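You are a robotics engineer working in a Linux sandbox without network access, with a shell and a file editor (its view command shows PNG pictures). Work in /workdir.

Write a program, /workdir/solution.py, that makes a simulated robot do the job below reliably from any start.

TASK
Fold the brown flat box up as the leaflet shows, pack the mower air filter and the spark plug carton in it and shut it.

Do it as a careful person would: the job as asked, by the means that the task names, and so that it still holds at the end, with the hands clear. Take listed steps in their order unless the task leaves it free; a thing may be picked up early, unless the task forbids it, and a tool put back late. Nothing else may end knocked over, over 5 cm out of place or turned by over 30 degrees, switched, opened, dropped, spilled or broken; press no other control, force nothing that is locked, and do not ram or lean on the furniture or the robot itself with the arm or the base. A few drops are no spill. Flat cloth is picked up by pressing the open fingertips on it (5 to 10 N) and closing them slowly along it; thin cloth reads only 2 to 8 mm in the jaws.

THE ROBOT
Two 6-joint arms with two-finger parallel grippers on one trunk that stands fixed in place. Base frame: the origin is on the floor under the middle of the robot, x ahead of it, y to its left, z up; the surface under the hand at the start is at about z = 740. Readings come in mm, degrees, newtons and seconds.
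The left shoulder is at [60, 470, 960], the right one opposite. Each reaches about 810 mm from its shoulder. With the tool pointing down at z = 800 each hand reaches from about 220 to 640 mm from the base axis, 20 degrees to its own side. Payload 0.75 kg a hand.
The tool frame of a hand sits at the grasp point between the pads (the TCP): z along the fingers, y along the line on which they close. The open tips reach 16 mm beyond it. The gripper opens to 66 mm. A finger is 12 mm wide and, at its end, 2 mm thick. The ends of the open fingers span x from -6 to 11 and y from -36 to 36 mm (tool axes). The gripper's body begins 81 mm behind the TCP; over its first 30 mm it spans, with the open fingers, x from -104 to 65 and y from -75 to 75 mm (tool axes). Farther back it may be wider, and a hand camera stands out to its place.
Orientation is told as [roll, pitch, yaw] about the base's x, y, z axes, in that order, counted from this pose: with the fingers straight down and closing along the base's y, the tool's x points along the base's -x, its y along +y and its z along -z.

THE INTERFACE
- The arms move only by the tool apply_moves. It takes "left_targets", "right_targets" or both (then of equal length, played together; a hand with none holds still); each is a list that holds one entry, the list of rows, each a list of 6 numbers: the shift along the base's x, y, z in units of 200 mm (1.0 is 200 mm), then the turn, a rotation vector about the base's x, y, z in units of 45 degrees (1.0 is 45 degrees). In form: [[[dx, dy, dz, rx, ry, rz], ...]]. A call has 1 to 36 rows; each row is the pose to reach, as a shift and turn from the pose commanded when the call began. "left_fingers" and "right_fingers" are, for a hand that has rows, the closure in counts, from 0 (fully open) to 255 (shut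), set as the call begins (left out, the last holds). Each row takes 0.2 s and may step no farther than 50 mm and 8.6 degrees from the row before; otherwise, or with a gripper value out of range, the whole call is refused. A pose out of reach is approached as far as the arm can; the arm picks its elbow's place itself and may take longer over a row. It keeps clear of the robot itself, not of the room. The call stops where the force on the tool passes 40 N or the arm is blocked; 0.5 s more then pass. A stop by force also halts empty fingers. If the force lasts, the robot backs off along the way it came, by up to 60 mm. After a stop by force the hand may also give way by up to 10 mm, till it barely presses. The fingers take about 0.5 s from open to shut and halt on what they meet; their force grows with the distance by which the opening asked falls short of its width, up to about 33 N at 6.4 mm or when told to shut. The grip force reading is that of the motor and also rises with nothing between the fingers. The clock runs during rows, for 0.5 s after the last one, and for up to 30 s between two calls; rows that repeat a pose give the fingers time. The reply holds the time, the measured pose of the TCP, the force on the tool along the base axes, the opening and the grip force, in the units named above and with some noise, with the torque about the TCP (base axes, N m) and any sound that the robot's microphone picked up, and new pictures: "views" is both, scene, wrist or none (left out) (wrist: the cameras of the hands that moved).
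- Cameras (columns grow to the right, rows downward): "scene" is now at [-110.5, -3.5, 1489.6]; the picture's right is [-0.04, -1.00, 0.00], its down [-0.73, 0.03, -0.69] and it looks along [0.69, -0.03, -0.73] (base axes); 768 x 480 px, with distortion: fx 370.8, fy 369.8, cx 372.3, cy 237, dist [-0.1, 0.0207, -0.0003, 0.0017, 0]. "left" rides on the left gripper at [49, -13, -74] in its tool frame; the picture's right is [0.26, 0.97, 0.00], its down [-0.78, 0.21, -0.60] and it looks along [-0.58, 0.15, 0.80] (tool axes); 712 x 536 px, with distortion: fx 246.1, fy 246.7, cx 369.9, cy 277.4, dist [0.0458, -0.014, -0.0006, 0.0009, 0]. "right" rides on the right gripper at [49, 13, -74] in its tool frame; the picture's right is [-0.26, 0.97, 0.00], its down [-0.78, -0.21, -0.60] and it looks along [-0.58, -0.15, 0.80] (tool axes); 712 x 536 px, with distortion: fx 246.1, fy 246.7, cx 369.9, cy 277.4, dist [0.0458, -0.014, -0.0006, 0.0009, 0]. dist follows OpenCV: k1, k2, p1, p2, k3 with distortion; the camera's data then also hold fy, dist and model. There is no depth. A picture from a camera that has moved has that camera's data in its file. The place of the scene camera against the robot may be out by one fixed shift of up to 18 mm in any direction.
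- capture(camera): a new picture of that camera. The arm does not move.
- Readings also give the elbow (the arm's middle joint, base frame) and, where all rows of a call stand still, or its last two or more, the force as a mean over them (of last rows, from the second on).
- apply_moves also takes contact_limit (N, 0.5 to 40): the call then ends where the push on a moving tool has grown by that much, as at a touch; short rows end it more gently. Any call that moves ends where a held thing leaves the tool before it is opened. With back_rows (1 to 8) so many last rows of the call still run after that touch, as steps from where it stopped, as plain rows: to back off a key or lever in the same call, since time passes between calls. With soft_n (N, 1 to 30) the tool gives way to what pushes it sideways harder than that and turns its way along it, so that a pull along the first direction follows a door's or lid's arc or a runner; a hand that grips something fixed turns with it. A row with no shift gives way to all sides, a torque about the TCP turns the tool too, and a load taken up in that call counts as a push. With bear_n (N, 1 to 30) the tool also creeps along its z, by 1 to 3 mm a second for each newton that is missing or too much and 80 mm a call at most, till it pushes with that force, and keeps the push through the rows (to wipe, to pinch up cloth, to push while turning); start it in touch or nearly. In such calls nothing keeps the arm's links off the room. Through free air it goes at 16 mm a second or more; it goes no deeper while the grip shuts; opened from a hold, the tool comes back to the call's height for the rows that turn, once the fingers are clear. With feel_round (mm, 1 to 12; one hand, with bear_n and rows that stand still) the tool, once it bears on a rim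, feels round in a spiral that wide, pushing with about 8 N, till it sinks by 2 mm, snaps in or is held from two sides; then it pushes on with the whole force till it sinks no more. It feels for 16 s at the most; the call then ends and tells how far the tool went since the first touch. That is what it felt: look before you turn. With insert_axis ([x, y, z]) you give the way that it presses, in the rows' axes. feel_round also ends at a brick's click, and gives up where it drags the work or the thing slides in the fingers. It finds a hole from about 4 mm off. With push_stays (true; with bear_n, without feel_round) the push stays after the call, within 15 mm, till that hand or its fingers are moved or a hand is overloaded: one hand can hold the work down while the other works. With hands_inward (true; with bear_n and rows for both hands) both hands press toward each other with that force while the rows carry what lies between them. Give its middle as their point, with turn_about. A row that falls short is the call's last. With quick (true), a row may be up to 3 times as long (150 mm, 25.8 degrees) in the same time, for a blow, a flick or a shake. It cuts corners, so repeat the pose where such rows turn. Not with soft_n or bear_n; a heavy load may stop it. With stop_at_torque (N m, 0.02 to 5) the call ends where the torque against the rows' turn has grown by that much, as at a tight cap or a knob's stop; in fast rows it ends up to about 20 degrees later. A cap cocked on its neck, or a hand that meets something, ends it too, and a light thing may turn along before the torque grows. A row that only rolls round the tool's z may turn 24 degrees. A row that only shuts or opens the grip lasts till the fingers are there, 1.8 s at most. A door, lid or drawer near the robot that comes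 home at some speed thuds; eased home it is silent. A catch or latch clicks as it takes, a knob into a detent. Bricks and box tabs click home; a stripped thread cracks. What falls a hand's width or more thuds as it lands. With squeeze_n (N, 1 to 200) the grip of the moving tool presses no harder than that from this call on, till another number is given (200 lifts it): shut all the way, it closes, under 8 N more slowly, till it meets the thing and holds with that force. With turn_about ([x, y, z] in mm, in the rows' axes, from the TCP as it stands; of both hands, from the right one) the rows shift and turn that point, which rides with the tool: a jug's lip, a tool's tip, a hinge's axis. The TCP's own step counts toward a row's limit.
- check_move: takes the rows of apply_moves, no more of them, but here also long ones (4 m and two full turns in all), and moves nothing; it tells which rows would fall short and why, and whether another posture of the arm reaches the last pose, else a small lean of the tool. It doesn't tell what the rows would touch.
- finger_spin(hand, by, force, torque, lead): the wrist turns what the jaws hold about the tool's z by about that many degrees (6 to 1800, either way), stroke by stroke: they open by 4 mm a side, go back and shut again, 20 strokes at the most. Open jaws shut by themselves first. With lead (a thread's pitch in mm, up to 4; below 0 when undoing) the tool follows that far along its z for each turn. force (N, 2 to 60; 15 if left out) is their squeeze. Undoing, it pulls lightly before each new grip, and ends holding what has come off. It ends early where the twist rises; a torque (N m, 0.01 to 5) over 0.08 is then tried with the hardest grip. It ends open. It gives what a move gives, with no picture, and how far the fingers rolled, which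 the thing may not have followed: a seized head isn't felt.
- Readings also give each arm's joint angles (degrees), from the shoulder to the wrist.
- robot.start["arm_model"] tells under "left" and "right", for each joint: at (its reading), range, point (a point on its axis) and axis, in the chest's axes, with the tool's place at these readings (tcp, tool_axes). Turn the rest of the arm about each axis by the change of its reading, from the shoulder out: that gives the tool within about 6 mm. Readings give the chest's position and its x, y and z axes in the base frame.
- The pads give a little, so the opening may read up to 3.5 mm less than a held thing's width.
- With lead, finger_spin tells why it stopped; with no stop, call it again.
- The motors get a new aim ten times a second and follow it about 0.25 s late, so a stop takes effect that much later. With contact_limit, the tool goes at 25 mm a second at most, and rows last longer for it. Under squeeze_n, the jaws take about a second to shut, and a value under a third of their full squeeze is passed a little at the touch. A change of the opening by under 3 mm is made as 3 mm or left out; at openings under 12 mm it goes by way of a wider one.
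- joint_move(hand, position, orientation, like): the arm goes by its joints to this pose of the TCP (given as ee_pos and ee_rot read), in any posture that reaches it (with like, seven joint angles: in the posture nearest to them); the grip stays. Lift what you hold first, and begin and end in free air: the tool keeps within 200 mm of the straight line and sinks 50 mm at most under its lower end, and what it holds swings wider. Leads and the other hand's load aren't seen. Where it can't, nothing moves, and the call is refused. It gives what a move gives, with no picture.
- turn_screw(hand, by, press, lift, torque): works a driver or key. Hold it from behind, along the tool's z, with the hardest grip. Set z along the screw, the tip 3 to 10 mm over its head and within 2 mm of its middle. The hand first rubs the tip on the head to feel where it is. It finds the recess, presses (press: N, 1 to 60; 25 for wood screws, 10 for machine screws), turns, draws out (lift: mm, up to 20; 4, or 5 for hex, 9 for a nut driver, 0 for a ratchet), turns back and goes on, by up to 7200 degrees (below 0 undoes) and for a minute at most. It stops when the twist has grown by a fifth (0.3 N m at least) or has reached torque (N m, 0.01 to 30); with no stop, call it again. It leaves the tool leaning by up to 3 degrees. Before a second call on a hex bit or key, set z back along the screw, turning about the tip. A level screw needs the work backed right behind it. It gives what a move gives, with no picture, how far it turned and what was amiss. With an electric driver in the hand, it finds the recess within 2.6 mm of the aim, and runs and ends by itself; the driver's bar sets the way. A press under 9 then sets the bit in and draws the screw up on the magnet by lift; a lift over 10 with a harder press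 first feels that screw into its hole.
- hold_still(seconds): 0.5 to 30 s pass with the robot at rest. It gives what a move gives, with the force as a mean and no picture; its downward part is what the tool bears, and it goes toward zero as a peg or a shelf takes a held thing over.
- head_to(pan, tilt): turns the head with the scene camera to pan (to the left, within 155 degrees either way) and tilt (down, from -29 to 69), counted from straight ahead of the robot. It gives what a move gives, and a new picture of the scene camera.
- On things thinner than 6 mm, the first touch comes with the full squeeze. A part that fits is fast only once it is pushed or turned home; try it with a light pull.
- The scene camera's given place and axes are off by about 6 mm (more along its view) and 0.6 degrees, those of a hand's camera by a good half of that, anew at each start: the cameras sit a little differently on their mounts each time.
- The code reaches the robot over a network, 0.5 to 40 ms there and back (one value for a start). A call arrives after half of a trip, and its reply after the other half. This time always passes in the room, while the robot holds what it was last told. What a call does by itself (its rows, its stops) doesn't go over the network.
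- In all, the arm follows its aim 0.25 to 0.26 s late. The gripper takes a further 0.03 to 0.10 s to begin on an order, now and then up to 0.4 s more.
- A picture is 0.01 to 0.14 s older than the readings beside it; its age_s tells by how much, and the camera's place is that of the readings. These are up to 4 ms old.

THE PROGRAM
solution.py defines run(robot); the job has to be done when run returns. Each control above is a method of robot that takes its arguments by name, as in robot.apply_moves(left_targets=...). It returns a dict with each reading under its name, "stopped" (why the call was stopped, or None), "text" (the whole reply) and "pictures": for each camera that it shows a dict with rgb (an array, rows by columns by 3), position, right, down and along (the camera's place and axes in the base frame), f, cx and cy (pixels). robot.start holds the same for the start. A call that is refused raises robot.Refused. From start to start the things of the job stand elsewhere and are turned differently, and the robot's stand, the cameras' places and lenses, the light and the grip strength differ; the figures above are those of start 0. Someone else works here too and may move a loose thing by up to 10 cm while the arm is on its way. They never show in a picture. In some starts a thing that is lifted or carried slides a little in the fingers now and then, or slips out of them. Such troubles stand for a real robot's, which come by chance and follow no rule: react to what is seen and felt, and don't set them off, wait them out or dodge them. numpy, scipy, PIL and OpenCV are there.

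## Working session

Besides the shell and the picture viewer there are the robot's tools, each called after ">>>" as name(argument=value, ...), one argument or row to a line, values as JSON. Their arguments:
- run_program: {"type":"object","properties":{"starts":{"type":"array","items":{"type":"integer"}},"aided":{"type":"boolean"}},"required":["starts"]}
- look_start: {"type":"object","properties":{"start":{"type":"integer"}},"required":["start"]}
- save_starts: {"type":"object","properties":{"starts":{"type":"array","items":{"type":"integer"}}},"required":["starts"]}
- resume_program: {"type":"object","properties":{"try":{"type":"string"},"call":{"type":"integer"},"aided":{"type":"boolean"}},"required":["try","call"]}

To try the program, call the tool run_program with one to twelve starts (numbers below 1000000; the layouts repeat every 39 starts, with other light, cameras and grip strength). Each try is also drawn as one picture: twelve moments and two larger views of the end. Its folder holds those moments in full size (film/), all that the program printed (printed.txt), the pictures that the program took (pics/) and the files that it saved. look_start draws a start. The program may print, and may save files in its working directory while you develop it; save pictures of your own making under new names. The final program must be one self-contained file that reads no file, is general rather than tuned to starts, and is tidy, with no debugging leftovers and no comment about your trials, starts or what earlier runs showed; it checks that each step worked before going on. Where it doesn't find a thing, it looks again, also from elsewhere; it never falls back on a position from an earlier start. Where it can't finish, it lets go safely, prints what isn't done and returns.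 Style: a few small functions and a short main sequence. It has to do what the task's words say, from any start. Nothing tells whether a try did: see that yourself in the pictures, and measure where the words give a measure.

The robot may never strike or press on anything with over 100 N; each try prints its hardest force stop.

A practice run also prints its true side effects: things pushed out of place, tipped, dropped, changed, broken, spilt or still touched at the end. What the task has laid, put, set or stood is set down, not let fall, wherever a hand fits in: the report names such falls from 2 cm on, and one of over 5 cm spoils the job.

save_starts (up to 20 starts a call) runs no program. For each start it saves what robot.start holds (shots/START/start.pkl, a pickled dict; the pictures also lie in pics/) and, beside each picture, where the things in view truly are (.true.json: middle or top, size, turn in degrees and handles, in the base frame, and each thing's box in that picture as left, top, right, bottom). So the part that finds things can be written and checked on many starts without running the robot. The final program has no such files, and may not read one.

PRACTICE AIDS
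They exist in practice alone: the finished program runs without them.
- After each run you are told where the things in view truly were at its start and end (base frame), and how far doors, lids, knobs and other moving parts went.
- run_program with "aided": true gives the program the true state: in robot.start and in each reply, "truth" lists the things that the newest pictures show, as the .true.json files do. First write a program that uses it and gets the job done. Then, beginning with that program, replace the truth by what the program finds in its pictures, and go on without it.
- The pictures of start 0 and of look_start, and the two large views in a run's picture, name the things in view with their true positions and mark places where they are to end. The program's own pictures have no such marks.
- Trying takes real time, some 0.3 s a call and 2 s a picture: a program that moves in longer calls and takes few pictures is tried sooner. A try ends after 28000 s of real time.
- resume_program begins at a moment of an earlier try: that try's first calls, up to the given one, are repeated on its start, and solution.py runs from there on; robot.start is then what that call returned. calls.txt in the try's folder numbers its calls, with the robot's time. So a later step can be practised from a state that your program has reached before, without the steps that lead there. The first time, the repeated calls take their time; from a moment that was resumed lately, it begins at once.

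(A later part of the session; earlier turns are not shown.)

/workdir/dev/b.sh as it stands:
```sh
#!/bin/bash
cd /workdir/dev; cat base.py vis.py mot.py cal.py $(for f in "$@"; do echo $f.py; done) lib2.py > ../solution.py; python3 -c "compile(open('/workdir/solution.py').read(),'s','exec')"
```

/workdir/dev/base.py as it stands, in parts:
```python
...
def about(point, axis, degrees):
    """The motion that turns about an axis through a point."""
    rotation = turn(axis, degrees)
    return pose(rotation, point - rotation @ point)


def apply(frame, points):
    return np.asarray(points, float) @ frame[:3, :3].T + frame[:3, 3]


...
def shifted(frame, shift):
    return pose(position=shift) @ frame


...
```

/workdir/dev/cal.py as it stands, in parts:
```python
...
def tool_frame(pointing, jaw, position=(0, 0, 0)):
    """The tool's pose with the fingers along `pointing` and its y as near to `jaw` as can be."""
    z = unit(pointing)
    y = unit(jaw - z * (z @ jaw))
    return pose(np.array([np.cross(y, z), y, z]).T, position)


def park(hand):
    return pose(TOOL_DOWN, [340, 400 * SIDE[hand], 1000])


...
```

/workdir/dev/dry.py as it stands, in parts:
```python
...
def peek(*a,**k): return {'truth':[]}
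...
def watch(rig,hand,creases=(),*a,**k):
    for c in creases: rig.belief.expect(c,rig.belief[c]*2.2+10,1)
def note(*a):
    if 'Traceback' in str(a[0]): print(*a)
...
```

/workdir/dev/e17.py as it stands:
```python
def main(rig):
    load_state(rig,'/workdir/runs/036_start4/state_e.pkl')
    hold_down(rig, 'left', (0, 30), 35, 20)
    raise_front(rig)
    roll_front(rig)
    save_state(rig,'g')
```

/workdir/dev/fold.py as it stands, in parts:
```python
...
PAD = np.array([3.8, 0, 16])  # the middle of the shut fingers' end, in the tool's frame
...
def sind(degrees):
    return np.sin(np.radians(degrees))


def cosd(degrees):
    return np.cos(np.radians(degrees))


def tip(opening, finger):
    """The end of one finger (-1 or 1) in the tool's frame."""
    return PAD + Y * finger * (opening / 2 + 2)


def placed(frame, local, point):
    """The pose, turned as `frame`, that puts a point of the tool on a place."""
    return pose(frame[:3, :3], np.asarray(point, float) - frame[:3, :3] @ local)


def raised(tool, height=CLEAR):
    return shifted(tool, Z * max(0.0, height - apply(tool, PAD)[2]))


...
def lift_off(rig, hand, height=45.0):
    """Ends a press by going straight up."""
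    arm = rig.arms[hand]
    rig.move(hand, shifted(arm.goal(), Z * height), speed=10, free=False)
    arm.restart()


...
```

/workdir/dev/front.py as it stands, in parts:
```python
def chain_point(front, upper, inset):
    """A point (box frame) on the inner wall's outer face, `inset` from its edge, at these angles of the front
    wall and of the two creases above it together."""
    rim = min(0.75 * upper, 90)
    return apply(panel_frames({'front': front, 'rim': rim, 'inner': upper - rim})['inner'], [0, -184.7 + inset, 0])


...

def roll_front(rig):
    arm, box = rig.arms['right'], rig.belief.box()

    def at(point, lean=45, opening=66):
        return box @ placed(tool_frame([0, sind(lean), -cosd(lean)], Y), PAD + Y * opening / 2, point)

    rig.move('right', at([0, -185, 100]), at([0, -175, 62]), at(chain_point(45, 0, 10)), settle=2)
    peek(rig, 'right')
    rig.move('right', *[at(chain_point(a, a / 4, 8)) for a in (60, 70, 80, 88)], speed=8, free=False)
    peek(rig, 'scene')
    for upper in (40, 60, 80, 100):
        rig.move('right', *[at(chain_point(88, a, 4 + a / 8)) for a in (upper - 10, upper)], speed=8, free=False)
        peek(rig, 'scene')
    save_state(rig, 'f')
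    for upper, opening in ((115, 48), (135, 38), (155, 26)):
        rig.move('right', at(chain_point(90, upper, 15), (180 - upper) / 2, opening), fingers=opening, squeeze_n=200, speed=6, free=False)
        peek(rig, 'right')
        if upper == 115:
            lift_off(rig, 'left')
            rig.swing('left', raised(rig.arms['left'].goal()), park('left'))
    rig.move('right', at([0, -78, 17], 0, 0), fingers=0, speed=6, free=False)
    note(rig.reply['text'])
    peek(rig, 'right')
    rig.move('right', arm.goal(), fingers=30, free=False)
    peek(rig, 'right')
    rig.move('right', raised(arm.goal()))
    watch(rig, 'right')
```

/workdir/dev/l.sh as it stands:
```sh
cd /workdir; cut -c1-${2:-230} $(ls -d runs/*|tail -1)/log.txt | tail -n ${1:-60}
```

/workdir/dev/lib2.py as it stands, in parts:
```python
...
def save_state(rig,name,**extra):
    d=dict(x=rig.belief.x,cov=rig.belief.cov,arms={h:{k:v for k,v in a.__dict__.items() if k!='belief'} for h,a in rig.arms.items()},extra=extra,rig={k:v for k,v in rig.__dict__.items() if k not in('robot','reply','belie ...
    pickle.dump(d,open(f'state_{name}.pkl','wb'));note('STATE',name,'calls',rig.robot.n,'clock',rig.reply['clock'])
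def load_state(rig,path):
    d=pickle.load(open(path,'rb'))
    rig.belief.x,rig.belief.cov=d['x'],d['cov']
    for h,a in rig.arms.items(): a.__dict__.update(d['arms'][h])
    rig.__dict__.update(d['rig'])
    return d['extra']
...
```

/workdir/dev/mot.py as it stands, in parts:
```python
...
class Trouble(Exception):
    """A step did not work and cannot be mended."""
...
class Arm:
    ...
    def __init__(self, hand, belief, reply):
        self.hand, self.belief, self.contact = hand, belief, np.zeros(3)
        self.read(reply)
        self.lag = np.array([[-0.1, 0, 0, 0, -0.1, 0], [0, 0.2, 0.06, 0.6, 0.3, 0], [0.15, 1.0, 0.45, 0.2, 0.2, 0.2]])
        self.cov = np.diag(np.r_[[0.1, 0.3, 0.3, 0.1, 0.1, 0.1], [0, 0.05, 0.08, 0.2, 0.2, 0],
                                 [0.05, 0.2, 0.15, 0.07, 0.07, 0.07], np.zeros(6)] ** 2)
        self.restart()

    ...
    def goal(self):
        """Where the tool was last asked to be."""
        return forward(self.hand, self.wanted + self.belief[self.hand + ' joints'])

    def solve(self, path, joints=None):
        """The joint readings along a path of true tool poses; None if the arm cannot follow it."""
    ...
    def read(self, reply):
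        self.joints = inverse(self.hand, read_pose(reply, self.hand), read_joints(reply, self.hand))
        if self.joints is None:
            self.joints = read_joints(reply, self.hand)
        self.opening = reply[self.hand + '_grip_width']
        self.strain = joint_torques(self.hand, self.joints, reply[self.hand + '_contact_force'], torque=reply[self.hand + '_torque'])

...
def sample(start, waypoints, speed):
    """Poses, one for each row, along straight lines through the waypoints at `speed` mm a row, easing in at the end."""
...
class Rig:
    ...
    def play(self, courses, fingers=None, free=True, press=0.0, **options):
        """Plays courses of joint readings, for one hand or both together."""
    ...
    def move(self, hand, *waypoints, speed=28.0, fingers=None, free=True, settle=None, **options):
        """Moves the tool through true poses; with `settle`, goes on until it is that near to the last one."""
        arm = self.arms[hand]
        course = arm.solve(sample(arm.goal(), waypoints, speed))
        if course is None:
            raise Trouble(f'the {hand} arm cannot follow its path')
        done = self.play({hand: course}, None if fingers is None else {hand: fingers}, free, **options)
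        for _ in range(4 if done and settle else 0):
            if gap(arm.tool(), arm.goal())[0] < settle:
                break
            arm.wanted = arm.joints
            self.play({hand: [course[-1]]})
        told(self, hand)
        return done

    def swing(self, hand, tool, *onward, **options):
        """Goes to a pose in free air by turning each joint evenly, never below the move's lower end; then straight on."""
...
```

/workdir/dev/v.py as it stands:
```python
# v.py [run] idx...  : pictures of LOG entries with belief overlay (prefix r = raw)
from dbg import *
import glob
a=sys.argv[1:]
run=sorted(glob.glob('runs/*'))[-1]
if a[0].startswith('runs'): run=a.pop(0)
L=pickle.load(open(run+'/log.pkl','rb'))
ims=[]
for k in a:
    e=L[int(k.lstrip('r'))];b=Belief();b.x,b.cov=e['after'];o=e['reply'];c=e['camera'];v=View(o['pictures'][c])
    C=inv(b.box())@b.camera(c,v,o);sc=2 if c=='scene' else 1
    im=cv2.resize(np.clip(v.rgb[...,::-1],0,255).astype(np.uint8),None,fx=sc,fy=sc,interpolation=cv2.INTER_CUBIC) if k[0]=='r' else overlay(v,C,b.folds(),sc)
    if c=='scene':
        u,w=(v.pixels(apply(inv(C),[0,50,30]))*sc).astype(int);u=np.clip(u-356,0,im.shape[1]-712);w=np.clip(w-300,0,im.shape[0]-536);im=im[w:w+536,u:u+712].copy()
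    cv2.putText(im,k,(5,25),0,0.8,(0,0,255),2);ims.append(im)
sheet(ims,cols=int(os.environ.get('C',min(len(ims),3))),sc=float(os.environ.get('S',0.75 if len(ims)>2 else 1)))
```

>>> resume_program(
  try="runs/036_start4",
  call=270,
  aided=true,
)

```text
start 4: the program ran to its end; ended at 626 s after 42 calls; force stops 0; side effects: spares box inner is still touched; picture: runs/037_start4/film.png
truly, at the start (base frame, mm): brown flat box middle [303.0, 89.0, 741.0], turned 20.0 degrees; mower air filter middle [387.0, -162.0, 750.0], turned -9.0 degrees; brown flat box inside top [302.0, 91.0, 743.0], turned 20.0 degrees; spark plug carton middle [323.0, -303.0, 751.0], turned -81.0 degrees; brown flat box right side middle [412.0, 129.0, 741.0], turned to 0.0 degrees (shut 90.0, open 0.0); brown flat box front wall middle [340.0, -11.0, 741.0], turned to -0.0 degrees (shut 90.0, open 0.0); brown flat box wall top middle [349.0, -37.0, 741.0], turned to -0.0 degrees (shut 90.0, open 0.0); brown flat box right front ear middle [449.0, 28.0, 741.0], turned to -0.0 degrees (shut 90.0, open 0.0); brown flat box back wall middle [266.0, 189.0, 741.0], turned to -0.0 degrees (shut 90.0, open 0.0); brown flat box inner wall middle [359.0, -62.0, 741.0], turned to -0.0 degrees (shut 90.0, open 0.0); brown flat box left side middle [194.0, 49.0, 741.0], turned to 0.0 degrees (shut 90.0, open 0.0); brown flat box right back ear middle [375.0, 228.0, 741.0], turned to 0.0 degrees (shut 90.0, open 0.0); brown flat box left front ear middle [231.0, -52.0, 741.0], turned to -0.0 degrees (shut 90.0, open 0.0); leaflet middle [635.0, 157.0, 873.0], turned -86.0 degrees; brown flat box lid middle [231.0, 284.0, 741.0], turned to -0.0 degrees (shut 90.0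, open 0.0); brown flat box right lid wing middle [330.0, 323.0, 741.0], turned to 0.0 degrees (shut 90.0, open 0.0)
truly, at the end (base frame, mm): brown flat box middle [309.0, 145.0, 742.0], turned 1.0 degrees; mower air filter middle [387.0, -162.0, 750.0], turned -9.0 degrees; brown flat box inside top [309.0, 147.0, 743.0], turned 1.0 degrees; spark plug carton middle [323.0, -303.0, 751.0], turned -81.0 degrees; brown flat box inner wall middle [311.0, 55.0, 808.0], turned to 10.0 degrees (shut 90.0, open 0.0); brown flat box wall top middle [311.0, 39.0, 786.0], turned to 59.5 degrees (shut 90.0, open 0.0); brown flat box front wall middle [311.0, 51.0, 762.0], turned to 57.6 degrees (shut 90.0, open 0.0); brown flat box right front ear middle [375.0, 68.0, 769.0], turned to 89.1 degrees (shut 90.0, open 0.0); brown flat box left front ear middle [245.0, 66.0, 769.0], turned to 89.0 degrees (shut 90.0, open 0.0); brown flat box right side middle [403.0, 147.0, 766.0], turned to 84.0 degrees (shut 90.0, open 0.0); brown flat box left side middle [215.0, 144.0, 766.0], turned to 83.1 degrees (shut 90.0, open 0.0); brown flat box right back ear middle [375.0, 225.0, 769.0], turned to 88.7 degrees (shut 90.0, open 0.0); brown flat box left back ear middle [241.0, 223.0, 769.0], turned to 89.1 degrees (shut 90.0, open 0.0); brown flat box back wall middle [308.0, 252.0, 741.0], turned to -0.0 degrees (shut 90.0, open 0.0); brown flat box lid flap middle [305.0, 449.0, 742.0], turned to 0.4 degrees (shut 90.0, open 0.0); brown flat box lid middle [307.0, 353.0, 741.0], turned to 0.0 degrees (shut 90.0, open 0.0)
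truly, parts that move: brown flat box right side turns from 90 (shut) to 0 (open) degrees: 0 at the start, 0 to 90.6 on the way, 84 at the end; brown flat box front wall turns from 90 (shut) to 0 (open) degrees: -0 at the start, -1.5 to 93.3 on the way, 57.6 at the end; brown flat box wall top turns from 90 (shut) to 0 (open) degrees: -0 at the start, -0 to 99.1 on the way, 59.5 at the end; brown flat box right front ear turns from 90 (shut) to 0 (open) degrees: -0 at the start, -0 to 108.4 on the way, 89.1 at the end; brown flat box back wall turns from 90 (shut) to 0 (open) degrees: -0 at the start, -0 to 0.1 on the way, -0 at the end; brown flat box inner wall turns from 90 (shut) to 0 (open) degrees: -0 at the start, -1.1 to 24.8 on the way, 10 at the end; brown flat box left side turns from 90 (shut) to 0 (open) degrees: 0 at the start, 0 to 90.8 on the way, 83.1 at the end; brown flat box right back ear turns from 90 (shut) to 0 (open) degrees: 0 at the start, 0 to 89.1 on the way, 88.7 at the end
```

```bash
cd /workdir; dev/l.sh 250 230 | grep -v "P 7 F" | sed 's/back ear[+-]=[0-9.]* *//g; s/front ear/fe/g'
```

```text
l tips [-83.9 -85.1  35.1] z [ 33.   -0.8 -46.8] err [-0.  -0.1  1.4] P 0 F [-0.  1.  2.] w 0.0 23.5 t 570.9
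l tips [-84.5 -84.1   8.8] z [ 32.9  -0.5 -46.9] err [-0.6  0.8 -0.9] P 0 F [-1. -2. -0.] w 0.0 23.3 t 573.4
l tips [-82.9 -83.3   7.2] z [ 33.2  -0.2 -46.7] err [1.  1.6 3.4] P 0 F [-4. -5. 10.] w 0.0 23.5 t 574.7
l tips [-82.8 -83.1   7.1] z [ 33.1  -0.4 -46.8] err [1.  1.8 3.3] P 20 F [ 3.  1. 16.] w 0.0 23.4 t 576.4
l tips [-82.7 -82.8   6.9] z [ 33.1  -0.3 -46.8] err [1.1 2.  3.1] P 20 F [-8. -5. 27.] w 0.0 23.3 t 577.3
r tips [   0.5 -199.6   30.6] [   1.3 -152.4   76.9] z [  1.1  40.1 -40.9] err [-3.2 -3.2 -1. ] P 0 F [-1.  0.  3.] w 66.1 0.1 t 581.8
r tips [   2.9 -197.2    6.1] [   3.  -150.3   52.7] z [ -0.2  40.4 -40.7] err [-0.8 -1.  -1.4] P 0 F [-1. -1. -2.] w 66.1 0.1 t 584.2
r tips [   4.4 -196.5    1.8] [   4.2 -149.8   48.6] z [  0.1  40.6 -40.5] err [ 0.4 -0.5  0.3] P 0 F [-4. -3.  3.] w 66.1 0.1 t 585.6
r tips [   4.6 -195.9    1.6] [   4.2 -149.4   48.5] z [  0.2  40.7 -40.3] err [ 0.6 -0.   0.2] P 3 F [-0.  0.  3.] w 66.1 0.2 t 586.5
r tips [   7.4 -187.1    1.1] [   8.1 -140.2   47.6] z [  0.3  40.4 -40.7] err [ 3.9 -6.9 -0.4] P 3 F [ -4. -14.  11.] w 66.1 0.0 t 588.2
r tips [  6.3 -89.5  84.3] [  6.  -42.  130.3] z [  0.4  39.8 -41.2] err [ 2.3 -4.5 -4.4] P 0 F [-3. -7.  2.] w 66.1 0.1 t 592.7
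PEEK 0  592.7 [311.0, 120.0, 741.0] 1 t0 front=79.6 rim=12.2 inner=5.9 side+=79.9 fe+=88.4 side-=80.8 fe-=89.7 
r tips [   6.4 -189.4   74.9] [   5.8 -142.7  121.7] z [  0.3  40.6 -40.4] err [ 2.2  0.6 -0.1] P 0 F [ 4.  4. -4.] w 66.1 0.0 t 595.5
PEEK 1  595.5 [311.0, 120.0, 741.0] 1 t0 front=37.3 rim=6.0 inner=1.3 side+=79.9 fe+=88.4 side-=80.7 fe-=89.7 
r tips [   4.3 -196.5   18.7] [   4.3 -150.    65.4] z [  0.2  40.6 -40.4] err [ 0.4 -1.4 -0.9] P 0 F [-4. -5.  4.] w 65.9 0.1 t 597.8
PEEK 2  597.8 [311.0, 120.0, 741.0] 1 t0 front=44.7 rim=6.1 inner=1.3 side+=79.9 fe+=88.4 side-=80.7 fe-=89.7 
r tips [   4.9 -119.2   46.1] [  4.9 -72.1  92.1] z [  0.1  40.  -41. ] err [ 1.  -2.7 -2.1] P 0 F [-3. -6.  5.] w 65.9 0.2 t 601.1
PEEK 3  601.1 [311.0, 120.0, 741.0] 1 t0 front=90.8 rim=12.2 inner=5.7 side+=79.9 fe+=91.8 side-=80.7 fe-=92.0 
r tips [   6.5 -106.6   41.9] [  6.4 -59.4  88.3] z [  0.2  40.2 -40.8] err [ 2.6 -2.   0.9] P 0 F [-2. -7.  6.] w 66.1 0.0 t 602.7
PEEK 4  602.7 [311.0, 120.0, 741.0] 1 t0 front=92.9 rim=19.1 inner=11.2 side+=79.7 fe+=105.9 side-=80.4 fe-=107.6 
r tips [  6.6 -95.7  33.5] [  6.6 -48.8  80.1] z [  0.3  40.4 -40.6] err [2.7 0.  4.4] P 0 F [-2. -6.  7.] w 66.1 0.0 t 604.2
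PEEK 5  604.2 [311.0, 120.0, 741.0] 1 t0 front=93.3 rim=33.8 inner=13.0 side+=79.7 fe+=108.4 side-=80.3 fe-=110.5 
r tips [  6.5 -89.5  23.1] [  6.6 -43.1  70.2] z [  0.3  40.8 -40.3] err [2.6 2.  7.4] P 0 F [-2. -4.  7.] w 66.1 0.0 t 605.8
PEEK 6  605.8 [311.0, 120.0, 741.0] 1 t0 front=92.5 rim=49.9 inner=13.0 side+=79.7 fe+=103.6 side-=80.3 fe-=104.5 
r tips [  6.7 -87.6  13.8] [  6.6 -41.5  61.2] z [  0.3  41.1 -40. ] err [ 2.8  4.5 11. ] P 0 F [-2. -2.  8.] w 66.1 0.6 t 607.1
PEEK 7  607.1 [311.0, 120.0, 741.0] 1 t0 front=90.7 rim=64.0 inner=13.3 side+=82.7 fe+=105.0 side-=82.6 fe-=105.1 
STATE f calls 28 clock 607.1
stopped stopped in row 4 (right hand): the held thing left the tool; the commanded pose is now the measured one
r tips [  7.9 -84.5  20.3] [  7.5 -46.9  49.1] z [  0.5  34.8 -45.5] err [0. 0. 0.] P 0 F [ 1. -0.  2.] w 47.3 2.2 t 608.7
PEEK 8  608.7 [311.0, 120.0, 741.0] 1 t0 front=91.0 rim=80.3 inner=14.1 side+=88.7 fe+=104.1 side-=88.7 fe-=104.1 
l tips [ 0.2 27.5 47.8] z [  0.1 -32.7 -47. ] err [ 0.1  0.6 -2.4] P 0 F [ 2. -1. -4.] w 0.0 23.4 t 610.8
l tips [ 34.6 281.3 245.4] z [  0.7   0.3 -57.3] err [0.8 1.7 1.4] P 0 F [-5.  1. -4.] w 0.0 23.9 t 616.1
stopped stopped in row 4 (right hand): the held thing left the tool; the commanded pose is now the measured one
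r tips [  8.3 -79.6  29.2] [  8.6 -47.6  48.3] z [  1.   29.3 -49.2] err [0. 0. 0.] P 0 F [2. 2. 1.] w 37.3 0.1 t 617.6
PEEK 9  617.6 [311.0, 126.0, 741.0] 1 t0 front=90.8 rim=86.2 inner=10.7 side+=89.6 fe+=98.3 side-=89.8 fe-=98.4 
stopped stopped in row 4 (right hand): the held thing left the tool; the commanded pose is now the measured one
r tips [  9.5 -74.7  35.5] [  9.8 -51.5  45.2] z [  1.5  21.9 -52.9] err [0. 0. 0.] P 0 F [2. 2. 4.] w 25.2 1.2 t 619.3
PEEK 10  619.3 [312.0, 130.0, 741.0] 1 t0 front=89.9 rim=97.0 inner=11.6 side+=90.5 fe+=93.1 side-=90.8 fe-=93.4 
r tips [ 11.1 -71.9  45.2] [ 11.3 -59.5  46. ] z [  2.    3.6 -57.2] err [ 6.9 11.3 28.5] P 0 F [-3. -5. 13.] w 12.4 30.1 t 621.9
clock: 621.9
left_ee_pos: [336.8, 405.3, 1001.3]
left_ee_rot: [-0.1, 1.2, 2.8]
left_contact_force: [1.3, -0.7, 0.5]
left_torque: [-0.06, 0.14, 0.0]
left_grip_width: 0.0
left_grasp_force: 23.3
left_joint angles: [12.9, -12.1, 0.0, 114.6, 0.4, 78.7, 15.6]
left_elbow: [55.1, 471.0, 1266.0]
right_ee_pos: [318.5, 60.7, 801.9]
right_ee_rot: [5.7, -1.4, -1.1]
right_contact_force: [-3.2, -4.9, 12.7]
right_torque: [0.44, 0.09, -0.05]
right_grip_width: 12.4
right_grasp_force: 30.1
right_joint angles: [63.6, 55.5, 0.0, 49.9, 1.3, 68.8, 64.2]
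right_elbow: [185.1, -218.1, 1081.1]
right joints allow a turn about the tool's z of: [110.0, -240.0]
chest position: [-0.1, -0.0, 960.2]
chest axes: [[1.0, 0.0, 0.0001], [0.0, 1.0, -0.0001], [-0.0001, 0.0001, 1.0]]
head pan, tilt: [3.0, 54.0]
stops so far: 2, the hardest at 44 N
PEEK 11  621.9 [313.0, 133.0, 741.0] 1 t0 front=90.2 rim=99.1 inner=24.8 side+=90.6 fe+=91.4 side-=90.8 fe-=91.7 
stopped ["right hand out of reach, approached as far as the arm can: row 1 (row 1: the arm can't take that pose from this posture; short by 0.0 mm and 4.0 degrees)"]
r tips [ 11.  -80.8  45.4] [ 11.3 -50.5  47.3] z [  2.    3.6 -57.2] err [0. 0. 0.] P 0 F [0. 1. 2.] w 30.4 0.0 t 623.6
PEEK 12  623.6 [313.0, 133.0, 741.0] 1 t0 front=89.7 rim=91.3 inner=12.6 side+=89.4 fe+=91.5 side-=89.4 fe-=91.9 
r tips [  5.8 -93.1  76.5] [  6.2 -62.8  78.5] z [  2.2   3.7 -57.1] err [ -5.1 -12.3 -32.6] P 0 F [ 2.  3. -4.] w 30.4 0.0 t 625.6
LOOK 13 right 0  [309.3 120.1   0.6] rim=4 inner=-1 side+=80 fe+=88 side-=81 fe-=90 | TRUE [309.0, 145.0, 742.0] 1 t0 front=57.6 rim=59.5 inner=10.0 side+=84.0 fe+=89.1 
  cheat 30 [308.7 144.1   0.2]
STATE g calls 42 clock 625.6
```

```bash
cd /workdir
python3 - <<'E'
import re
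s=open('dev/mot.py').read()
old="""        course = arm.solve(sample(arm.goal(), waypoints, speed))
        if course is None:
            raise Trouble(f'the {hand} arm cannot follow its path')
        done = self.play({hand: course}, None if fingers is None else {hand: fingers}, free, **options)
"""
new="""        course = arm.solve(sample(arm.goal(), waypoints, speed))
        if course is None:
            raise Trouble(f'the {hand} arm cannot follow its path')
        done = self.play({hand: course}, None if fingers is None else {hand: fingers}, free, **options)
        if not done and len(waypoints) == 1 and 'left the tool' in self.reply['text'] and not arm.carrying:
            done = self.play({hand: arm.solve(sample(arm.goal(), waypoints, speed))}, None if fingers is None else {hand: fingers}, free, **options)
"""
assert old in s
s=s.replace(old,new).replace("self.hand, self.belief, self.contact = hand, belief, np.zeros(3)","self.hand, self.belief, self.contact, self.carrying = hand, belief, np.zeros(3), False")
open('dev/mot.py','w').write(s)
s=open('dev/front.py').read()
s=s[:s.index('def roll_front')].replace("rim = min(0.75 * upper, 90)","rim = np.clip(upper - 13, upper / 2, 93)")+'''def roll_front(rig):
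    arm, box = rig.arms['right'], rig.belief.box()

    def at(point, lean=45, opening=66):
        return box @ placed(tool_frame([0, sind(lean), -cosd(lean)], Y), PAD + Y * opening / 2, point)

    rig.move('right', at([0, -185, 100]), at([0, -175, 62]), at(chain_point(45, 0, 10)))
    rig.move('right', *[at(chain_point(a, a / 4, 8)) for a in (60, 70, 80, 88)], speed=8, free=False)
    peek(rig, 'scene')
    arm.contact = tip(66, 1)
    for upper, lean, press in ((40, 40, 4), (60, 32, 8), (80, 22, 11), (100, 10, 12)):
        rig.move('right', at(chain_point(88, upper, 4 + upper / 10), lean), speed=8, press=press)
        peek(rig, 'scene')
    save_state(rig, 'f')
    for upper, lean in ((110, 8), (125, 6), (140, 0), (160, 0)):
        point = chain_point(90, upper, 14)
        opening = point[1] + 83.5
        arm.contact = tip(opening, 1)
        rig.move('right', at(point, lean, opening), fingers=opening, squeeze_n=200, speed=6, press=min(12, (175 - upper) / 4))
        peek(rig, 'right')
        if upper == 125:
            lift_off(rig, 'left')
            rig.swing('left', raised(rig.arms['left'].goal()), park('left'))
    rig.move('right', at([0, -78, 17], 0, 0), fingers=0, speed=6, free=False)
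    note([l for l in rig.reply['text'].splitlines() if l.split(':')[0] not in rig.reply])
    peek(rig, 'right')
    rig.move('right', arm.goal(), fingers=30, free=False)
    peek(rig, 'right')
    rig.move('right', raised(arm.goal()))
    watch(rig, 'right')
'''
open('dev/front.py','w').write(s)
E
sed -i 's/(0, 30), 35, 20/(0, 35), 45, 20/' dev/e17.py
dev/b.sh h2 fold front e17 && python3 dev/dry.py
```

```text
dry ok
```

>>> resume_program(
  try="runs/036_start4",
  call=270,
  aided=true,
)

```text
start 4: the program ran to its end; ended at 627 s after 43 calls; force stops 0; side effects: spares box front is still touched; spares box inner is still touched; picture: runs/038_start4/film.png
truly, at the start (base frame, mm): brown flat box middle [303.0, 89.0, 741.0], turned 20.0 degrees; mower air filter middle [387.0, -162.0, 750.0], turned -9.0 degrees; brown flat box inside top [302.0, 91.0, 743.0], turned 20.0 degrees; spark plug carton middle [323.0, -303.0, 751.0], turned -81.0 degrees; brown flat box right side middle [412.0, 129.0, 741.0], turned to 0.0 degrees (shut 90.0, open 0.0); brown flat box front wall middle [340.0, -11.0, 741.0], turned to -0.0 degrees (shut 90.0, open 0.0); brown flat box wall top middle [349.0, -37.0, 741.0], turned to -0.0 degrees (shut 90.0, open 0.0); brown flat box right front ear middle [449.0, 28.0, 741.0], turned to -0.0 degrees (shut 90.0, open 0.0); brown flat box back wall middle [266.0, 189.0, 741.0], turned to -0.0 degrees (shut 90.0, open 0.0); brown flat box inner wall middle [359.0, -62.0, 741.0], turned to -0.0 degrees (shut 90.0, open 0.0); brown flat box left side middle [194.0, 49.0, 741.0], turned to 0.0 degrees (shut 90.0, open 0.0); brown flat box right back ear middle [375.0, 228.0, 741.0], turned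 to 0.0 degrees (shut 90.0, open 0.0); brown flat box left front ear middle [231.0, -52.0, 741.0], turned to -0.0 degrees (shut 90.0, open 0.0); leaflet middle [635.0, 157.0, 873.0], turned -86.0 degrees; brown flat box lid middle [231.0, 284.0, 741.0], turned to -0.0 degrees (shut 90.0, open 0.0); brown flat box right lid wing middle [330.0, 323.0, 741.0], turned to 0.0 degrees (shut 90.0, open 0.0)
truly, at the end (base frame, mm): brown flat box middle [312.0, 107.0, 807.0], turned 1.0 degrees; mower air filter middle [387.0, -162.0, 750.0], turned -9.0 degrees; brown flat box inside top [312.0, 109.0, 809.0], turned 1.0 degrees; spark plug carton middle [323.0, -303.0, 751.0], turned -81.0 degrees; brown flat box wall top middle [313.0, 41.0, 875.0], turned to 82.7 degrees (shut 90.0, open 0.0); brown flat box inner wall middle [313.0, 59.0, 856.0], turned to 49.3 degrees (shut 90.0, open 0.0); brown flat box front wall middle [313.0, 33.0, 852.0], turned to 86.4 degrees (shut 90.0, open 0.0); brown flat box right front ear middle [376.0, 39.0, 851.0], turned to 89.3 degrees (shut 90.0, open 0.0); brown flat box left front ear middle [251.0, 36.0, 851.0], turned to 89.3 degrees (shut 90.0, open 0.0); brown flat box right side middle [403.0, 115.0, 831.0], turned to 89.1 degrees (shut 90.0, open 0.0); brown flat box left side middle [220.0, 111.0, 831.0], turned to 89.1 degrees (shut 90.0, open 0.0); brown flat box right back ear middle [374.0, 191.0, 812.0], turned to 88.8 degrees (shut 90.0, open 0.0); brown flat box left back ear middle [245.0, 188.0, 812.0], turned to 89.2 degrees (shut 90.0, open 0.0); brown flat box back wall middle [309.0, 211.0, 782.0], turned to 1.8 degrees (shut 90.0, open 0.0); brown flat box lid flap middle [305.0, 404.0, 745.0], turned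 to 0.4 degrees (shut 90.0, open 0.0); brown flat box lid middle [307.0, 310.0, 763.0], turned to 1.8 degrees (shut 90.0, open 0.0)
truly, parts that move: brown flat box right side turns from 90 (shut) to 0 (open) degrees: 0 at the start, 0 to 91.7 on the way, 89.1 at the end; brown flat box front wall turns from 90 (shut) to 0 (open) degrees: -0 at the start, -0 to 93 on the way, 86.4 at the end; brown flat box wall top turns from 90 (shut) to 0 (open) degrees: -0 at the start, -0 to 97.2 on the way, 82.7 at the end; brown flat box right front ear turns from 90 (shut) to 0 (open) degrees: -0 at the start, -0 to 106.8 on the way, 89.3 at the end; brown flat box back wall turns from 90 (shut) to 0 (open) degrees: -0 at the start, -0 to 1.8 on the way, 1.8 at the end; brown flat box inner wall turns from 90 (shut) to 0 (open) degrees: -0 at the start, -1.1 to 67.5 on the way, 49.3 at the end; brown flat box left side turns from 90 (shut) to 0 (open) degrees: 0 at the start, 0 to 91.7 on the way, 89.1 at the end; brown flat box right back ear turns from 90 (shut) to 0 (open) degrees: 0 at the start, 0 to 88.9 on the way, 88.8 at the end
```

```bash
cd /workdir; dev/l.sh 250 230 | grep -v "P 7 F" | sed 's/back ear[+-]=[0-9.]* *//g; s/front ear/fe/g' | tail -n +10
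```

```text
r tips [   8.  -184.8    0.9] [   8.8 -138.    47.6] z [  0.4  40.4 -40.6] err [ 4.5 -4.7 -0.6] P 3 F [ -3. -11.   8.] w 66.1 0.1 t 588.1
r tips [  8.9 -86.5  89.1] [  9.  -39.8 135.8] z [  0.8  40.5 -40.6] err [ 4.9 -1.4  0.5] P 0 F [-4. -8.  2.] w 66.1 0.0 t 592.6
PEEK 0  592.6 [309.0, 122.0, 741.0] 1 t0 front=79.9 rim=12.4 inner=6.2 side+=79.9 fe+=88.4 side-=80.8 fe-=89.7 
r tips [   9.3 -187.8   77.2] [   9.  -141.5  124.3] z [  0.7  40.9 -40.2] err [5.1 1.9 2.3] P 0 F [ 5.  6. -4.] w 66.1 0.1 t 595.4
PEEK 1  595.4 [309.0, 122.0, 741.0] 1 t0 front=37.5 rim=5.9 inner=1.3 side+=79.9 fe+=88.4 side-=80.7 fe-=89.7 
r tips [   5.8 -196.5   19.8] [   5.6 -149.9   66.4] z [  0.   40.5 -40.5] err [ 1.9 -1.4  0.1] P 0 F [-3. -5.  3.] w 65.9 0.0 t 597.7
r tips [   5.9 -116.9   48.8] [  6.2 -70.2  95.3] z [  0.7  40.4 -40.6] err [ 2.1 -0.1  0.7] P 0 F [-4. -7.  3.] w 65.9 0.0 t 601.0
PEEK 2  601.0 [309.0, 122.0, 741.0] 1 t0 front=90.7 rim=11.3 inner=5.2 side+=79.9 fe+=91.6 side-=80.7 fe-=91.5 
r tips [   6.3 -109.9   45.4] [  6.7 -59.4  87.6] z [  0.4  36.8 -44. ] err [ 2.6 -2.1 -0.9] P 4 F [-2. -7.  4.] w 65.9 0.0 t 602.4
PEEK 3  602.4 [309.0, 122.0, 741.0] 1 t0 front=93.0 rim=18.4 inner=10.6 side+=79.8 fe+=106.4 side-=80.4 fe-=107.9 
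r tips [   6.1 -103.3   41.4] [  6.7 -47.5  77. ] z [  0.4  30.8 -48.3] err [ 2.5 -0.1  0.3] P 8 F [-2. -6.  6.] w 66.1 0.0 t 603.9
PEEK 4  603.9 [309.0, 122.0, 741.0] 1 t0 front=92.9 rim=37.1 inner=13.4 side+=79.8 fe+=106.8 side-=80.0 fe-=107.5 
r tips [   5.2 -103.6   36.4] [  6.  -42.6  61.9] z [  0.6  22.1 -52.9] err [ 1.6  0.1 -0.7] P 11 F [-1. -4.  7.] w 66.1 0.1 t 605.4
PEEK 5  605.4 [309.0, 122.0, 741.0] 1 t0 front=91.4 rim=61.0 inner=13.3 side+=82.3 fe+=104.3 side-=82.3 fe-=104.3 
r tips [   5.4 -107.4   34.4] [  5.9 -42.4  46.5] z [  0.4  10.4 -56.3] err [ 1.7  0.6 -1.8] P 12 F [-3. -6.  7.] w 66.1 0.1 t 607.2
PEEK 6  607.2 [309.0, 122.0, 741.0] 1 t0 front=89.7 rim=84.6 inner=13.5 side+=89.9 fe+=104.1 side-=89.9 fe-=104.5 
STATE f calls 26 clock 607.2
r tips [  6.1 -86.4  36.7] [  6.3 -45.6  42.6] z [  0.1   8.2 -56.7] err [ 2.3 -3.1  2.4] P 12 F [ -7. -17.  13.] w 41.2 1.0 t 608.7
PEEK 7  608.7 [309.0, 122.0, 741.0] 1 t0 front=84.6 rim=92.1 inner=16.1 side+=91.7 fe+=98.2 side-=91.7 fe-=98.5 
r tips [  6.3 -85.6  36.8] [  6.5 -45.1  41.5] z [  0.4   6.6 -56.9] err [ 2.5 -0.6  8.8] P 12 F [ -8. -18.  18.] w 40.7 10.9 t 610.0
PEEK 8  610.0 [309.0, 122.0, 741.0] 1 t0 front=85.0 rim=89.4 inner=20.8 side+=91.7 fe+=98.1 side-=91.7 fe-=98.3 
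l tips [ 0.9 32.2 48.8] z [  0.1 -40.7 -40.3] err [ 0.8 -0.  -2. ] P 0 F [ 4. -2. -5.] w 0.0 23.4 t 612.2
l tips [ 35.3 282.3 243.4] z [ -0.    0.6 -57.3] err [ 1.7  2.6 -0.6] P 0 F [-5.  1. -3.] w 0.0 23.4 t 617.7
r tips [  7.  -80.5  28.6] [  7.1 -48.6  29.1] z [  0.6   0.8 -57.3] err [3.1 3.1 3.3] P 9 F [-1. -3.  7.] w 31.9 0.4 t 619.5
PEEK 9  619.5 [310.0, 127.0, 741.0] 1 t0 front=87.8 rim=92.3 inner=43.2 side+=90.4 fe+=90.4 side-=90.4 fe-=90.3 
stopped stopped in row 4 (right hand): the held thing left the tool; the commanded pose is now the measured one
r tips [  5.3 -81.2  22.8] [  5.4 -58.9  23.1] z [  0.3   0.7 -57.3] err [1.5 2.4 3.7] P 4 F [-2. -4.  3.] w 22.3 3.0 t 622.9
PEEK 10  622.9 [309.0, 124.0, 741.0] 1 t0 front=88.7 rim=97.0 inner=56.8 side+=90.0 fe+=89.5 side-=90.0 fe-=89.5 
r tips [  6.2 -80.5  23.1] [  6.2 -62.9  23.5] z [  0.7   1.3 -57.3] err [2.2 5.9 6.3] P 0 F [ 5. 14. -2.] w 17.6 27.3 t 624.0
[]
PEEK 11  624.0 [310.0, 125.0, 742.0] 1 t0 front=88.8 rim=93.1 inner=67.5 side+=89.9 fe+=89.5 side-=89.9 fe-=89.5 
r tips [  6.8 -86.2  24.8] [  6.8 -56.3  25.5] z [  0.7   1.4 -57.3] err [2.8 6.3 8.2] P 0 F [-0.  1. -2.] w 29.9 0.8 t 625.1
PEEK 12  625.1 [310.0, 121.0, 742.0] 1 t0 front=88.0 rim=91.4 inner=51.2 side+=89.3 fe+=89.5 side-=89.3 fe-=89.5 
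r tips [  7.9 -90.4 112.3] [  8.  -59.8 112.7] z [  0.4   0.7 -57.3] err [4.  2.7 2.5] P 0 F [-1. -2. -4.] w 30.6 2.6 t 627.3
LOOK 13 right 0  [309.3 120.1   0.6] rim=4 inner=-1 side+=80 fe+=88 side-=81 fe-=90 | TRUE [312.0, 107.0, 807.0] 1 t14 front=86.4 rim=82.7 inner=49.3 back=1.8 lid=1.8 side+=89.1 fe+=8
  cheat 0 [312. 107.   1.]
STATE g calls 43 clock 627.3
```

```bash
cd /workdir; grep -n "607.2" runs/038_start4/calls.txt | head -3; python3 dev/v.py r6 r8 r9 r10 r11 r12
```

```text
295:295 607.2 s apply_moves
296:296 607.2 s capture
```

View /workdir/tmp/v.png

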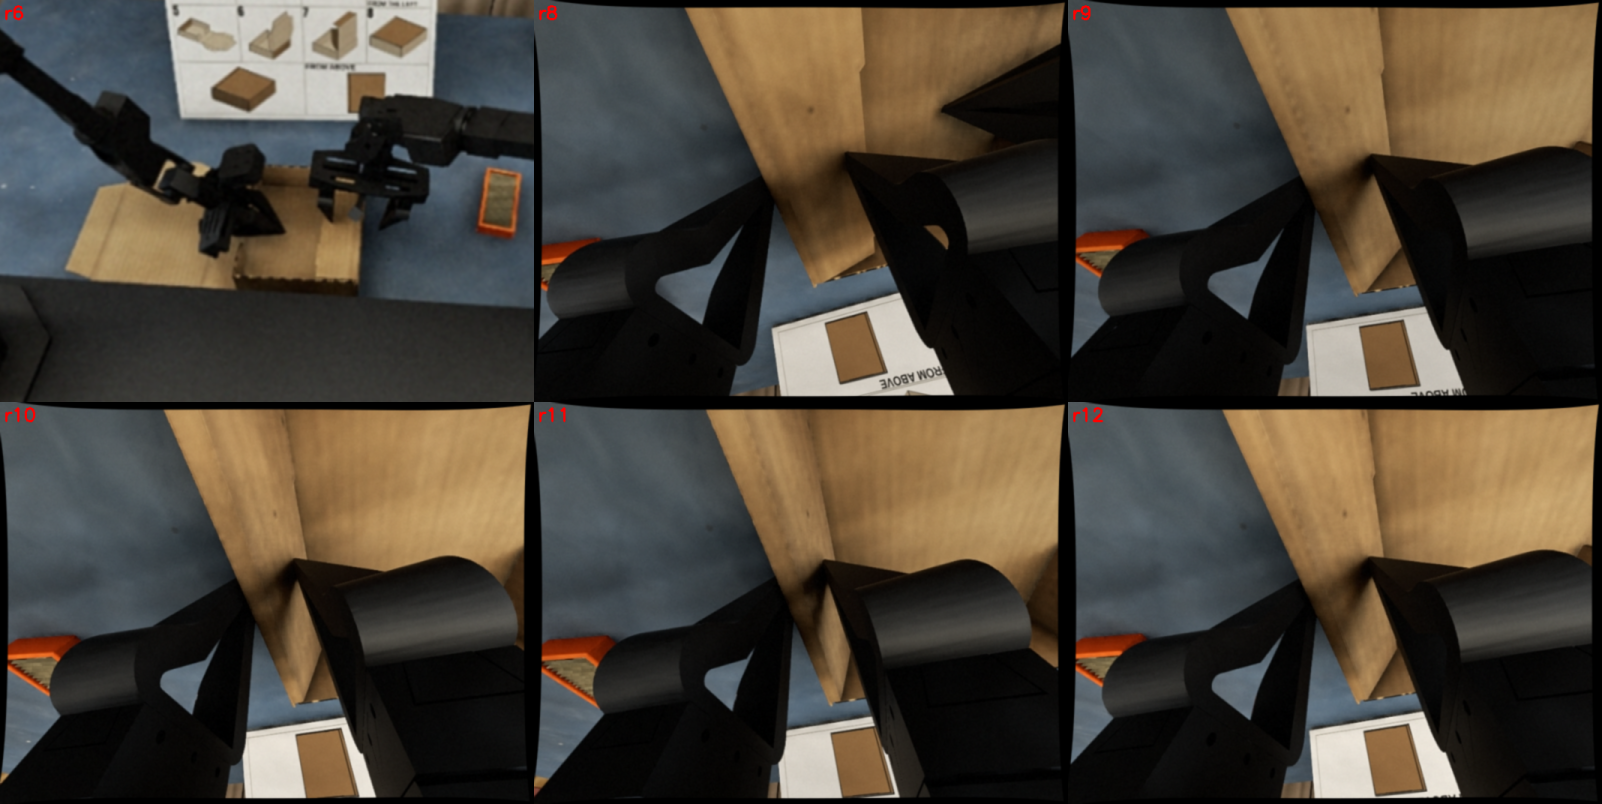

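```bash
cd /workdir; cat > dev/e18.py <<'E'
def said(rig): note('   said',[l for l in rig.reply['text'].splitlines() if l.split(':')[0] not in rig.reply and 'joints allow' not in l and 'stops so far' not in l])
def main(rig):
    load_state(rig,'/workdir/runs/038_start4/state_f.pkl')
    arm, box = rig.arms['right'], shifted(rig.belief.box(),Y*1.5)
    rig.C=box
    def at(point, lean=45, opening=66):
        return box @ placed(tool_frame([0, sind(lean), -cosd(lean)], Y), PAD + Y * opening / 2, point)
    lift_off(rig, 'left')
    rig.swing('left', raised(rig.arms['left'].goal()), park('left'))
    for upper in (110, 125, 140, 152):
        point = chain_point(90, upper, 9)
        opening = point[1] + 85
        arm.contact = tip(opening, 1)
        rig.move('right', at(point, 0, opening), fingers=opening, squeeze_n=200, speed=6, press=12)
        peek(rig, 'right')
    save_state(rig,'f2')
    tool=at([0, -78, 12], 0, 0)
    rig.move('right', tool, fingers=0, speed=6, press=5);said(rig)
    peek(rig, 'right')
    arm.contact=PAD
    for a in (-6,6,-6,6,0):
        rig.move('right', about(apply(tool,PAD),X,a)@tool, speed=6, press=5);said(rig)
        peek(rig, 'right')
    rig.move('right', arm.goal(), fingers=50, free=False)
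    peek(rig, 'right')
E
dev/b.sh h2 fold front e18 && python3 dev/dry.py
```

```text
dry ok
```

>>> resume_program(
  try="runs/038_start4",
  call=296,
  aided=true,
)

```text
start 4: the program ran to its end; ended at 632 s after 24 calls; force stops 0; side effects: spares box inner is still touched; picture: runs/039_start4/film.png
truly, at the start (base frame, mm): brown flat box middle [303.0, 89.0, 741.0], turned 20.0 degrees; mower air filter middle [387.0, -162.0, 750.0], turned -9.0 degrees; brown flat box inside top [302.0, 91.0, 743.0], turned 20.0 degrees; spark plug carton middle [323.0, -303.0, 751.0], turned -81.0 degrees; brown flat box right side middle [412.0, 129.0, 741.0], turned to 0.0 degrees (shut 90.0, open 0.0); brown flat box front wall middle [340.0, -11.0, 741.0], turned to -0.0 degrees (shut 90.0, open 0.0); brown flat box wall top middle [349.0, -37.0, 741.0], turned to -0.0 degrees (shut 90.0, open 0.0); brown flat box right front ear middle [449.0, 28.0, 741.0], turned to -0.0 degrees (shut 90.0, open 0.0); brown flat box back wall middle [266.0, 189.0, 741.0], turned to -0.0 degrees (shut 90.0, open 0.0); brown flat box inner wall middle [359.0, -62.0, 741.0], turned to -0.0 degrees (shut 90.0, open 0.0); brown flat box left side middle [194.0, 49.0, 741.0], turned to 0.0 degrees (shut 90.0, open 0.0); brown flat box right back ear middle [375.0, 228.0, 741.0], turned to 0.0 degrees (shut 90.0, open 0.0); brown flat box left front ear middle [231.0, -52.0, 741.0], turned to -0.0 degrees (shut 90.0, open 0.0); leaflet middle [635.0, 157.0, 873.0], turned -86.0 degrees; brown flat box lid middle [231.0, 284.0, 741.0], turned to -0.0 degrees (shut 90.0, open 0.0); brown flat box right lid wing middle [330.0, 323.0, 741.0], turned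 to 0.0 degrees (shut 90.0, open 0.0)
truly, at the end (base frame, mm): brown flat box middle [312.0, 134.0, 742.0], turned 1.0 degrees; mower air filter middle [387.0, -162.0, 750.0], turned -9.0 degrees; brown flat box inside top [312.0, 135.0, 743.0], turned 1.0 degrees; spark plug carton middle [323.0, -303.0, 751.0], turned -81.0 degrees; brown flat box front wall middle [314.0, 51.0, 766.0], turned to 87.6 degrees (shut 90.0, open 0.0); brown flat box inner wall middle [313.0, 68.0, 772.0], turned to 83.7 degrees (shut 90.0, open 0.0); brown flat box wall top middle [313.0, 53.0, 792.0], turned to 68.5 degrees (shut 90.0, open 0.0); brown flat box right front ear middle [376.0, 57.0, 767.0], turned to 89.4 degrees (shut 90.0, open 0.0); brown flat box left front ear middle [250.0, 54.0, 767.0], turned to 89.4 degrees (shut 90.0, open 0.0); brown flat box right side middle [404.0, 136.0, 766.0], turned to 88.2 degrees (shut 90.0, open 0.0); brown flat box left side middle [219.0, 132.0, 766.0], turned to 88.2 degrees (shut 90.0, open 0.0); brown flat box right back ear middle [375.0, 214.0, 767.0], turned to 88.8 degrees (shut 90.0, open 0.0); brown flat box left back ear middle [245.0, 211.0, 767.0], turned to 89.2 degrees (shut 90.0, open 0.0); brown flat box back wall middle [309.0, 240.0, 742.0], turned to -0.1 degrees (shut 90.0, open 0.0); brown flat box lid flap middle [305.0, 437.0, 742.0], turned to 0.6 degrees (shut 90.0, open 0.0); brown flat box lid middle [307.0, 341.0, 741.0], turned to 0.1 degrees (shut 90.0, open 0.0)
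truly, parts that move: brown flat box right side turns from 90 (shut) to 0 (open) degrees: 0 at the start, 0 to 91.6 on the way, 88.2 at the end; brown flat box front wall turns from 90 (shut) to 0 (open) degrees: -0 at the start, -0 to 93 on the way, 87.6 at the end; brown flat box wall top turns from 90 (shut) to 0 (open) degrees: -0 at the start, -0 to 94.7 on the way, 68.5 at the end; brown flat box right front ear turns from 90 (shut) to 0 (open) degrees: -0 at the start, -0 to 106.8 on the way, 89.4 at the end; brown flat box back wall turns from 90 (shut) to 0 (open) degrees: -0 at the start, -1.4 to -0 on the way, -0.1 at the end; brown flat box inner wall turns from 90 (shut) to 0 (open) degrees: -0 at the start, -1.1 to 110.9 on the way, 83.7 at the end; brown flat box left side turns from 90 (shut) to 0 (open) degrees: 0 at the start, 0 to 91.6 on the way, 88.2 at the end; brown flat box right back ear turns from 90 (shut) to 0 (open) degrees: 0 at the start, 0 to 88.9 on the way, 88.8 at the end
```

```bash
cd /workdir; dev/l.sh 250 230 | grep -v "P 7 F" | sed 's/back ear[+-]=[0-9.]* *//g; s/front ear/fe/g'
```

```text
l tips [ 1.5 31.  49.5] z [  0.5 -40.7 -40.3] err [ 1.4  0.3 -1.3] P 0 F [ 4. -3. -5.] w 0.0 24.0 t 609.3
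l tips [ 34.2 279.7 243.7] z [  0.1   0.3 -57.3] err [ 0.6  1.6 -0.3] P 0 F [-5.  1. -2.] w 0.0 23.5 t 614.9
r tips [  7.8 -82.4  41.8] [  7.9 -36.1  42.5] z [  0.4   0.8 -57.3] err [3.9 2.  3.7] P 12 F [ -4. -10.  12.] w 46.3 0.0 t 616.6
PEEK 0  616.6 [312.0, 132.0, 741.0] 1 t0 front=87.4 rim=91.9 inner=14.0 side+=91.6 fe+=99.5 side-=91.6 fe-=100.4 
r tips [  7.7 -78.9  40.4] [  7.9 -37.5  41.1] z [  0.7   1.  -57.3] err [ 3.8  5.2 11.4] P 12 F [-0.  0. 15.] w 41.4 0.0 t 617.9
PEEK 1  617.9 [311.0, 130.0, 741.0] 1 t0 front=87.6 rim=90.1 inner=18.3 side+=91.6 fe+=99.3 side-=91.6 fe-=99.8 
r tips [  7.8 -78.   39.3] [  7.9 -38.2  40.6] z [  1.1   1.9 -57.3] err [ 3.7  8.3 18.2] P 12 F [ 3.  8. 16.] w 39.8 11.2 t 619.2
PEEK 2  619.2 [312.0, 130.0, 741.0] 1 t0 front=87.7 rim=89.4 inner=20.1 side+=91.6 fe+=98.9 side-=91.6 fe-=99.1 
r tips [  8.2 -75.7  36.9] [  8.4 -42.3  38.4] z [  1.2   2.6 -57.2] err [ 4.2 10.4 20.7] P 12 F [ 4.  9. 15.] w 33.5 10.3 t 620.9
PEEK 3  620.9 [311.0, 132.0, 741.0] 1 t0 front=88.3 rim=83.6 inner=34.3 side+=91.6 fe+=97.8 side-=91.6 fe-=97.9 
STATE f2 calls 10 clock 620.9
r tips [  8.7 -72.   31.2] [  8.7 -57.2  32. ] z [  1.5   3.1 -57.2] err [ 4.5 12.5 19.6] P 5 F [ 5. 14. 10.] w 14.8 29.7 t 622.2
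   said []
PEEK 4  622.2 [311.0, 135.0, 742.0] 1 t0 front=88.7 rim=94.6 inner=65.4 side+=90.0 fe+=89.5 side-=90.0 fe-=89.5 
r tips [  8.4 -73.8  31.1] [  8.5 -58.   30.2] z [  1.   -3.1 -57.2] err [ 4.4 11.3 18.7] P 5 F [ -5. -11.  13.] w 15.8 29.3 t 623.8
   said []
PEEK 5  623.8 [311.0, 134.0, 741.0] 1 t0 front=88.8 rim=94.7 inner=65.3 side+=89.9 fe+=89.5 side-=90.0 fe-=89.5 
r tips [  8.9 -72.5  31.4] [  8.9 -61.8  33. ] z [  1.4   8.6 -56.6] err [ 4.7 10.1 20.1] P 5 F [ 4.  5. 11.] w 10.8 29.9 t 625.7
   said []
PEEK 6  625.7 [311.0, 134.0, 742.0] 1 t1 front=89.2 rim=72.8 inner=99.3 back=-1.1 side+=88.6 fe+=89.5 side-=88.6 fe-=89.5 
r tips [  8.8 -72.1  31.1] [  8.8 -60.9  30.5] z [  1.1  -3.1 -57.2] err [ 4.7 10.7 18.8] P 5 F [ -5. -12.  15.] w 11.2 30.3 t 627.6
   said []
PEEK 7  627.6 [311.0, 134.0, 741.0] 1 t0 front=90.5 rim=70.4 inner=101.9 side+=88.2 fe+=91.2 side-=88.2 fe-=91.2 
r tips [  9.8 -73.   30.1] [  9.8 -64.7  31.3] z [  1.2   8.1 -56.7] err [ 5.6  8.5 18.6] P 5 F [ 2.  5. 11.] w 8.3 30.0 t 629.6
   said []
PEEK 8  629.6 [312.0, 136.0, 751.0] 1 t7 front=90.0 rim=69.1 inner=110.9 back=-1.4 side+=88.3 fe+=89.6 side-=88.3 fe-=89.6 
r tips [  9.4 -70.6  30.2] [  9.4 -62.3  30.5] z [  1.3   2.6 -57.2] err [ 5.3 10.8 18.3] P 5 F [-3. -6. 12.] w 8.3 29.7 t 631.1
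   said []
PEEK 9  631.1 [312.0, 137.0, 745.0] 1 t2 front=90.0 rim=70.2 inner=109.9 back=-1.4 side+=88.3 fe+=89.6 side-=88.3 fe-=89.6 
r tips [  6.5 -96.3  17.3] [  6.6 -46.2  18.6] z [  0.7   1.4 -57.3] err [2.6 6.3 6. ] P 0 F [2. 2. 2.] w 50.2 0.4 t 632.3
PEEK 10  632.3 [312.0, 134.0, 742.0] 1 t0 front=87.6 rim=68.5 inner=83.7 side+=88.2 fe+=89.4 side-=88.2 fe-=89.4 
```

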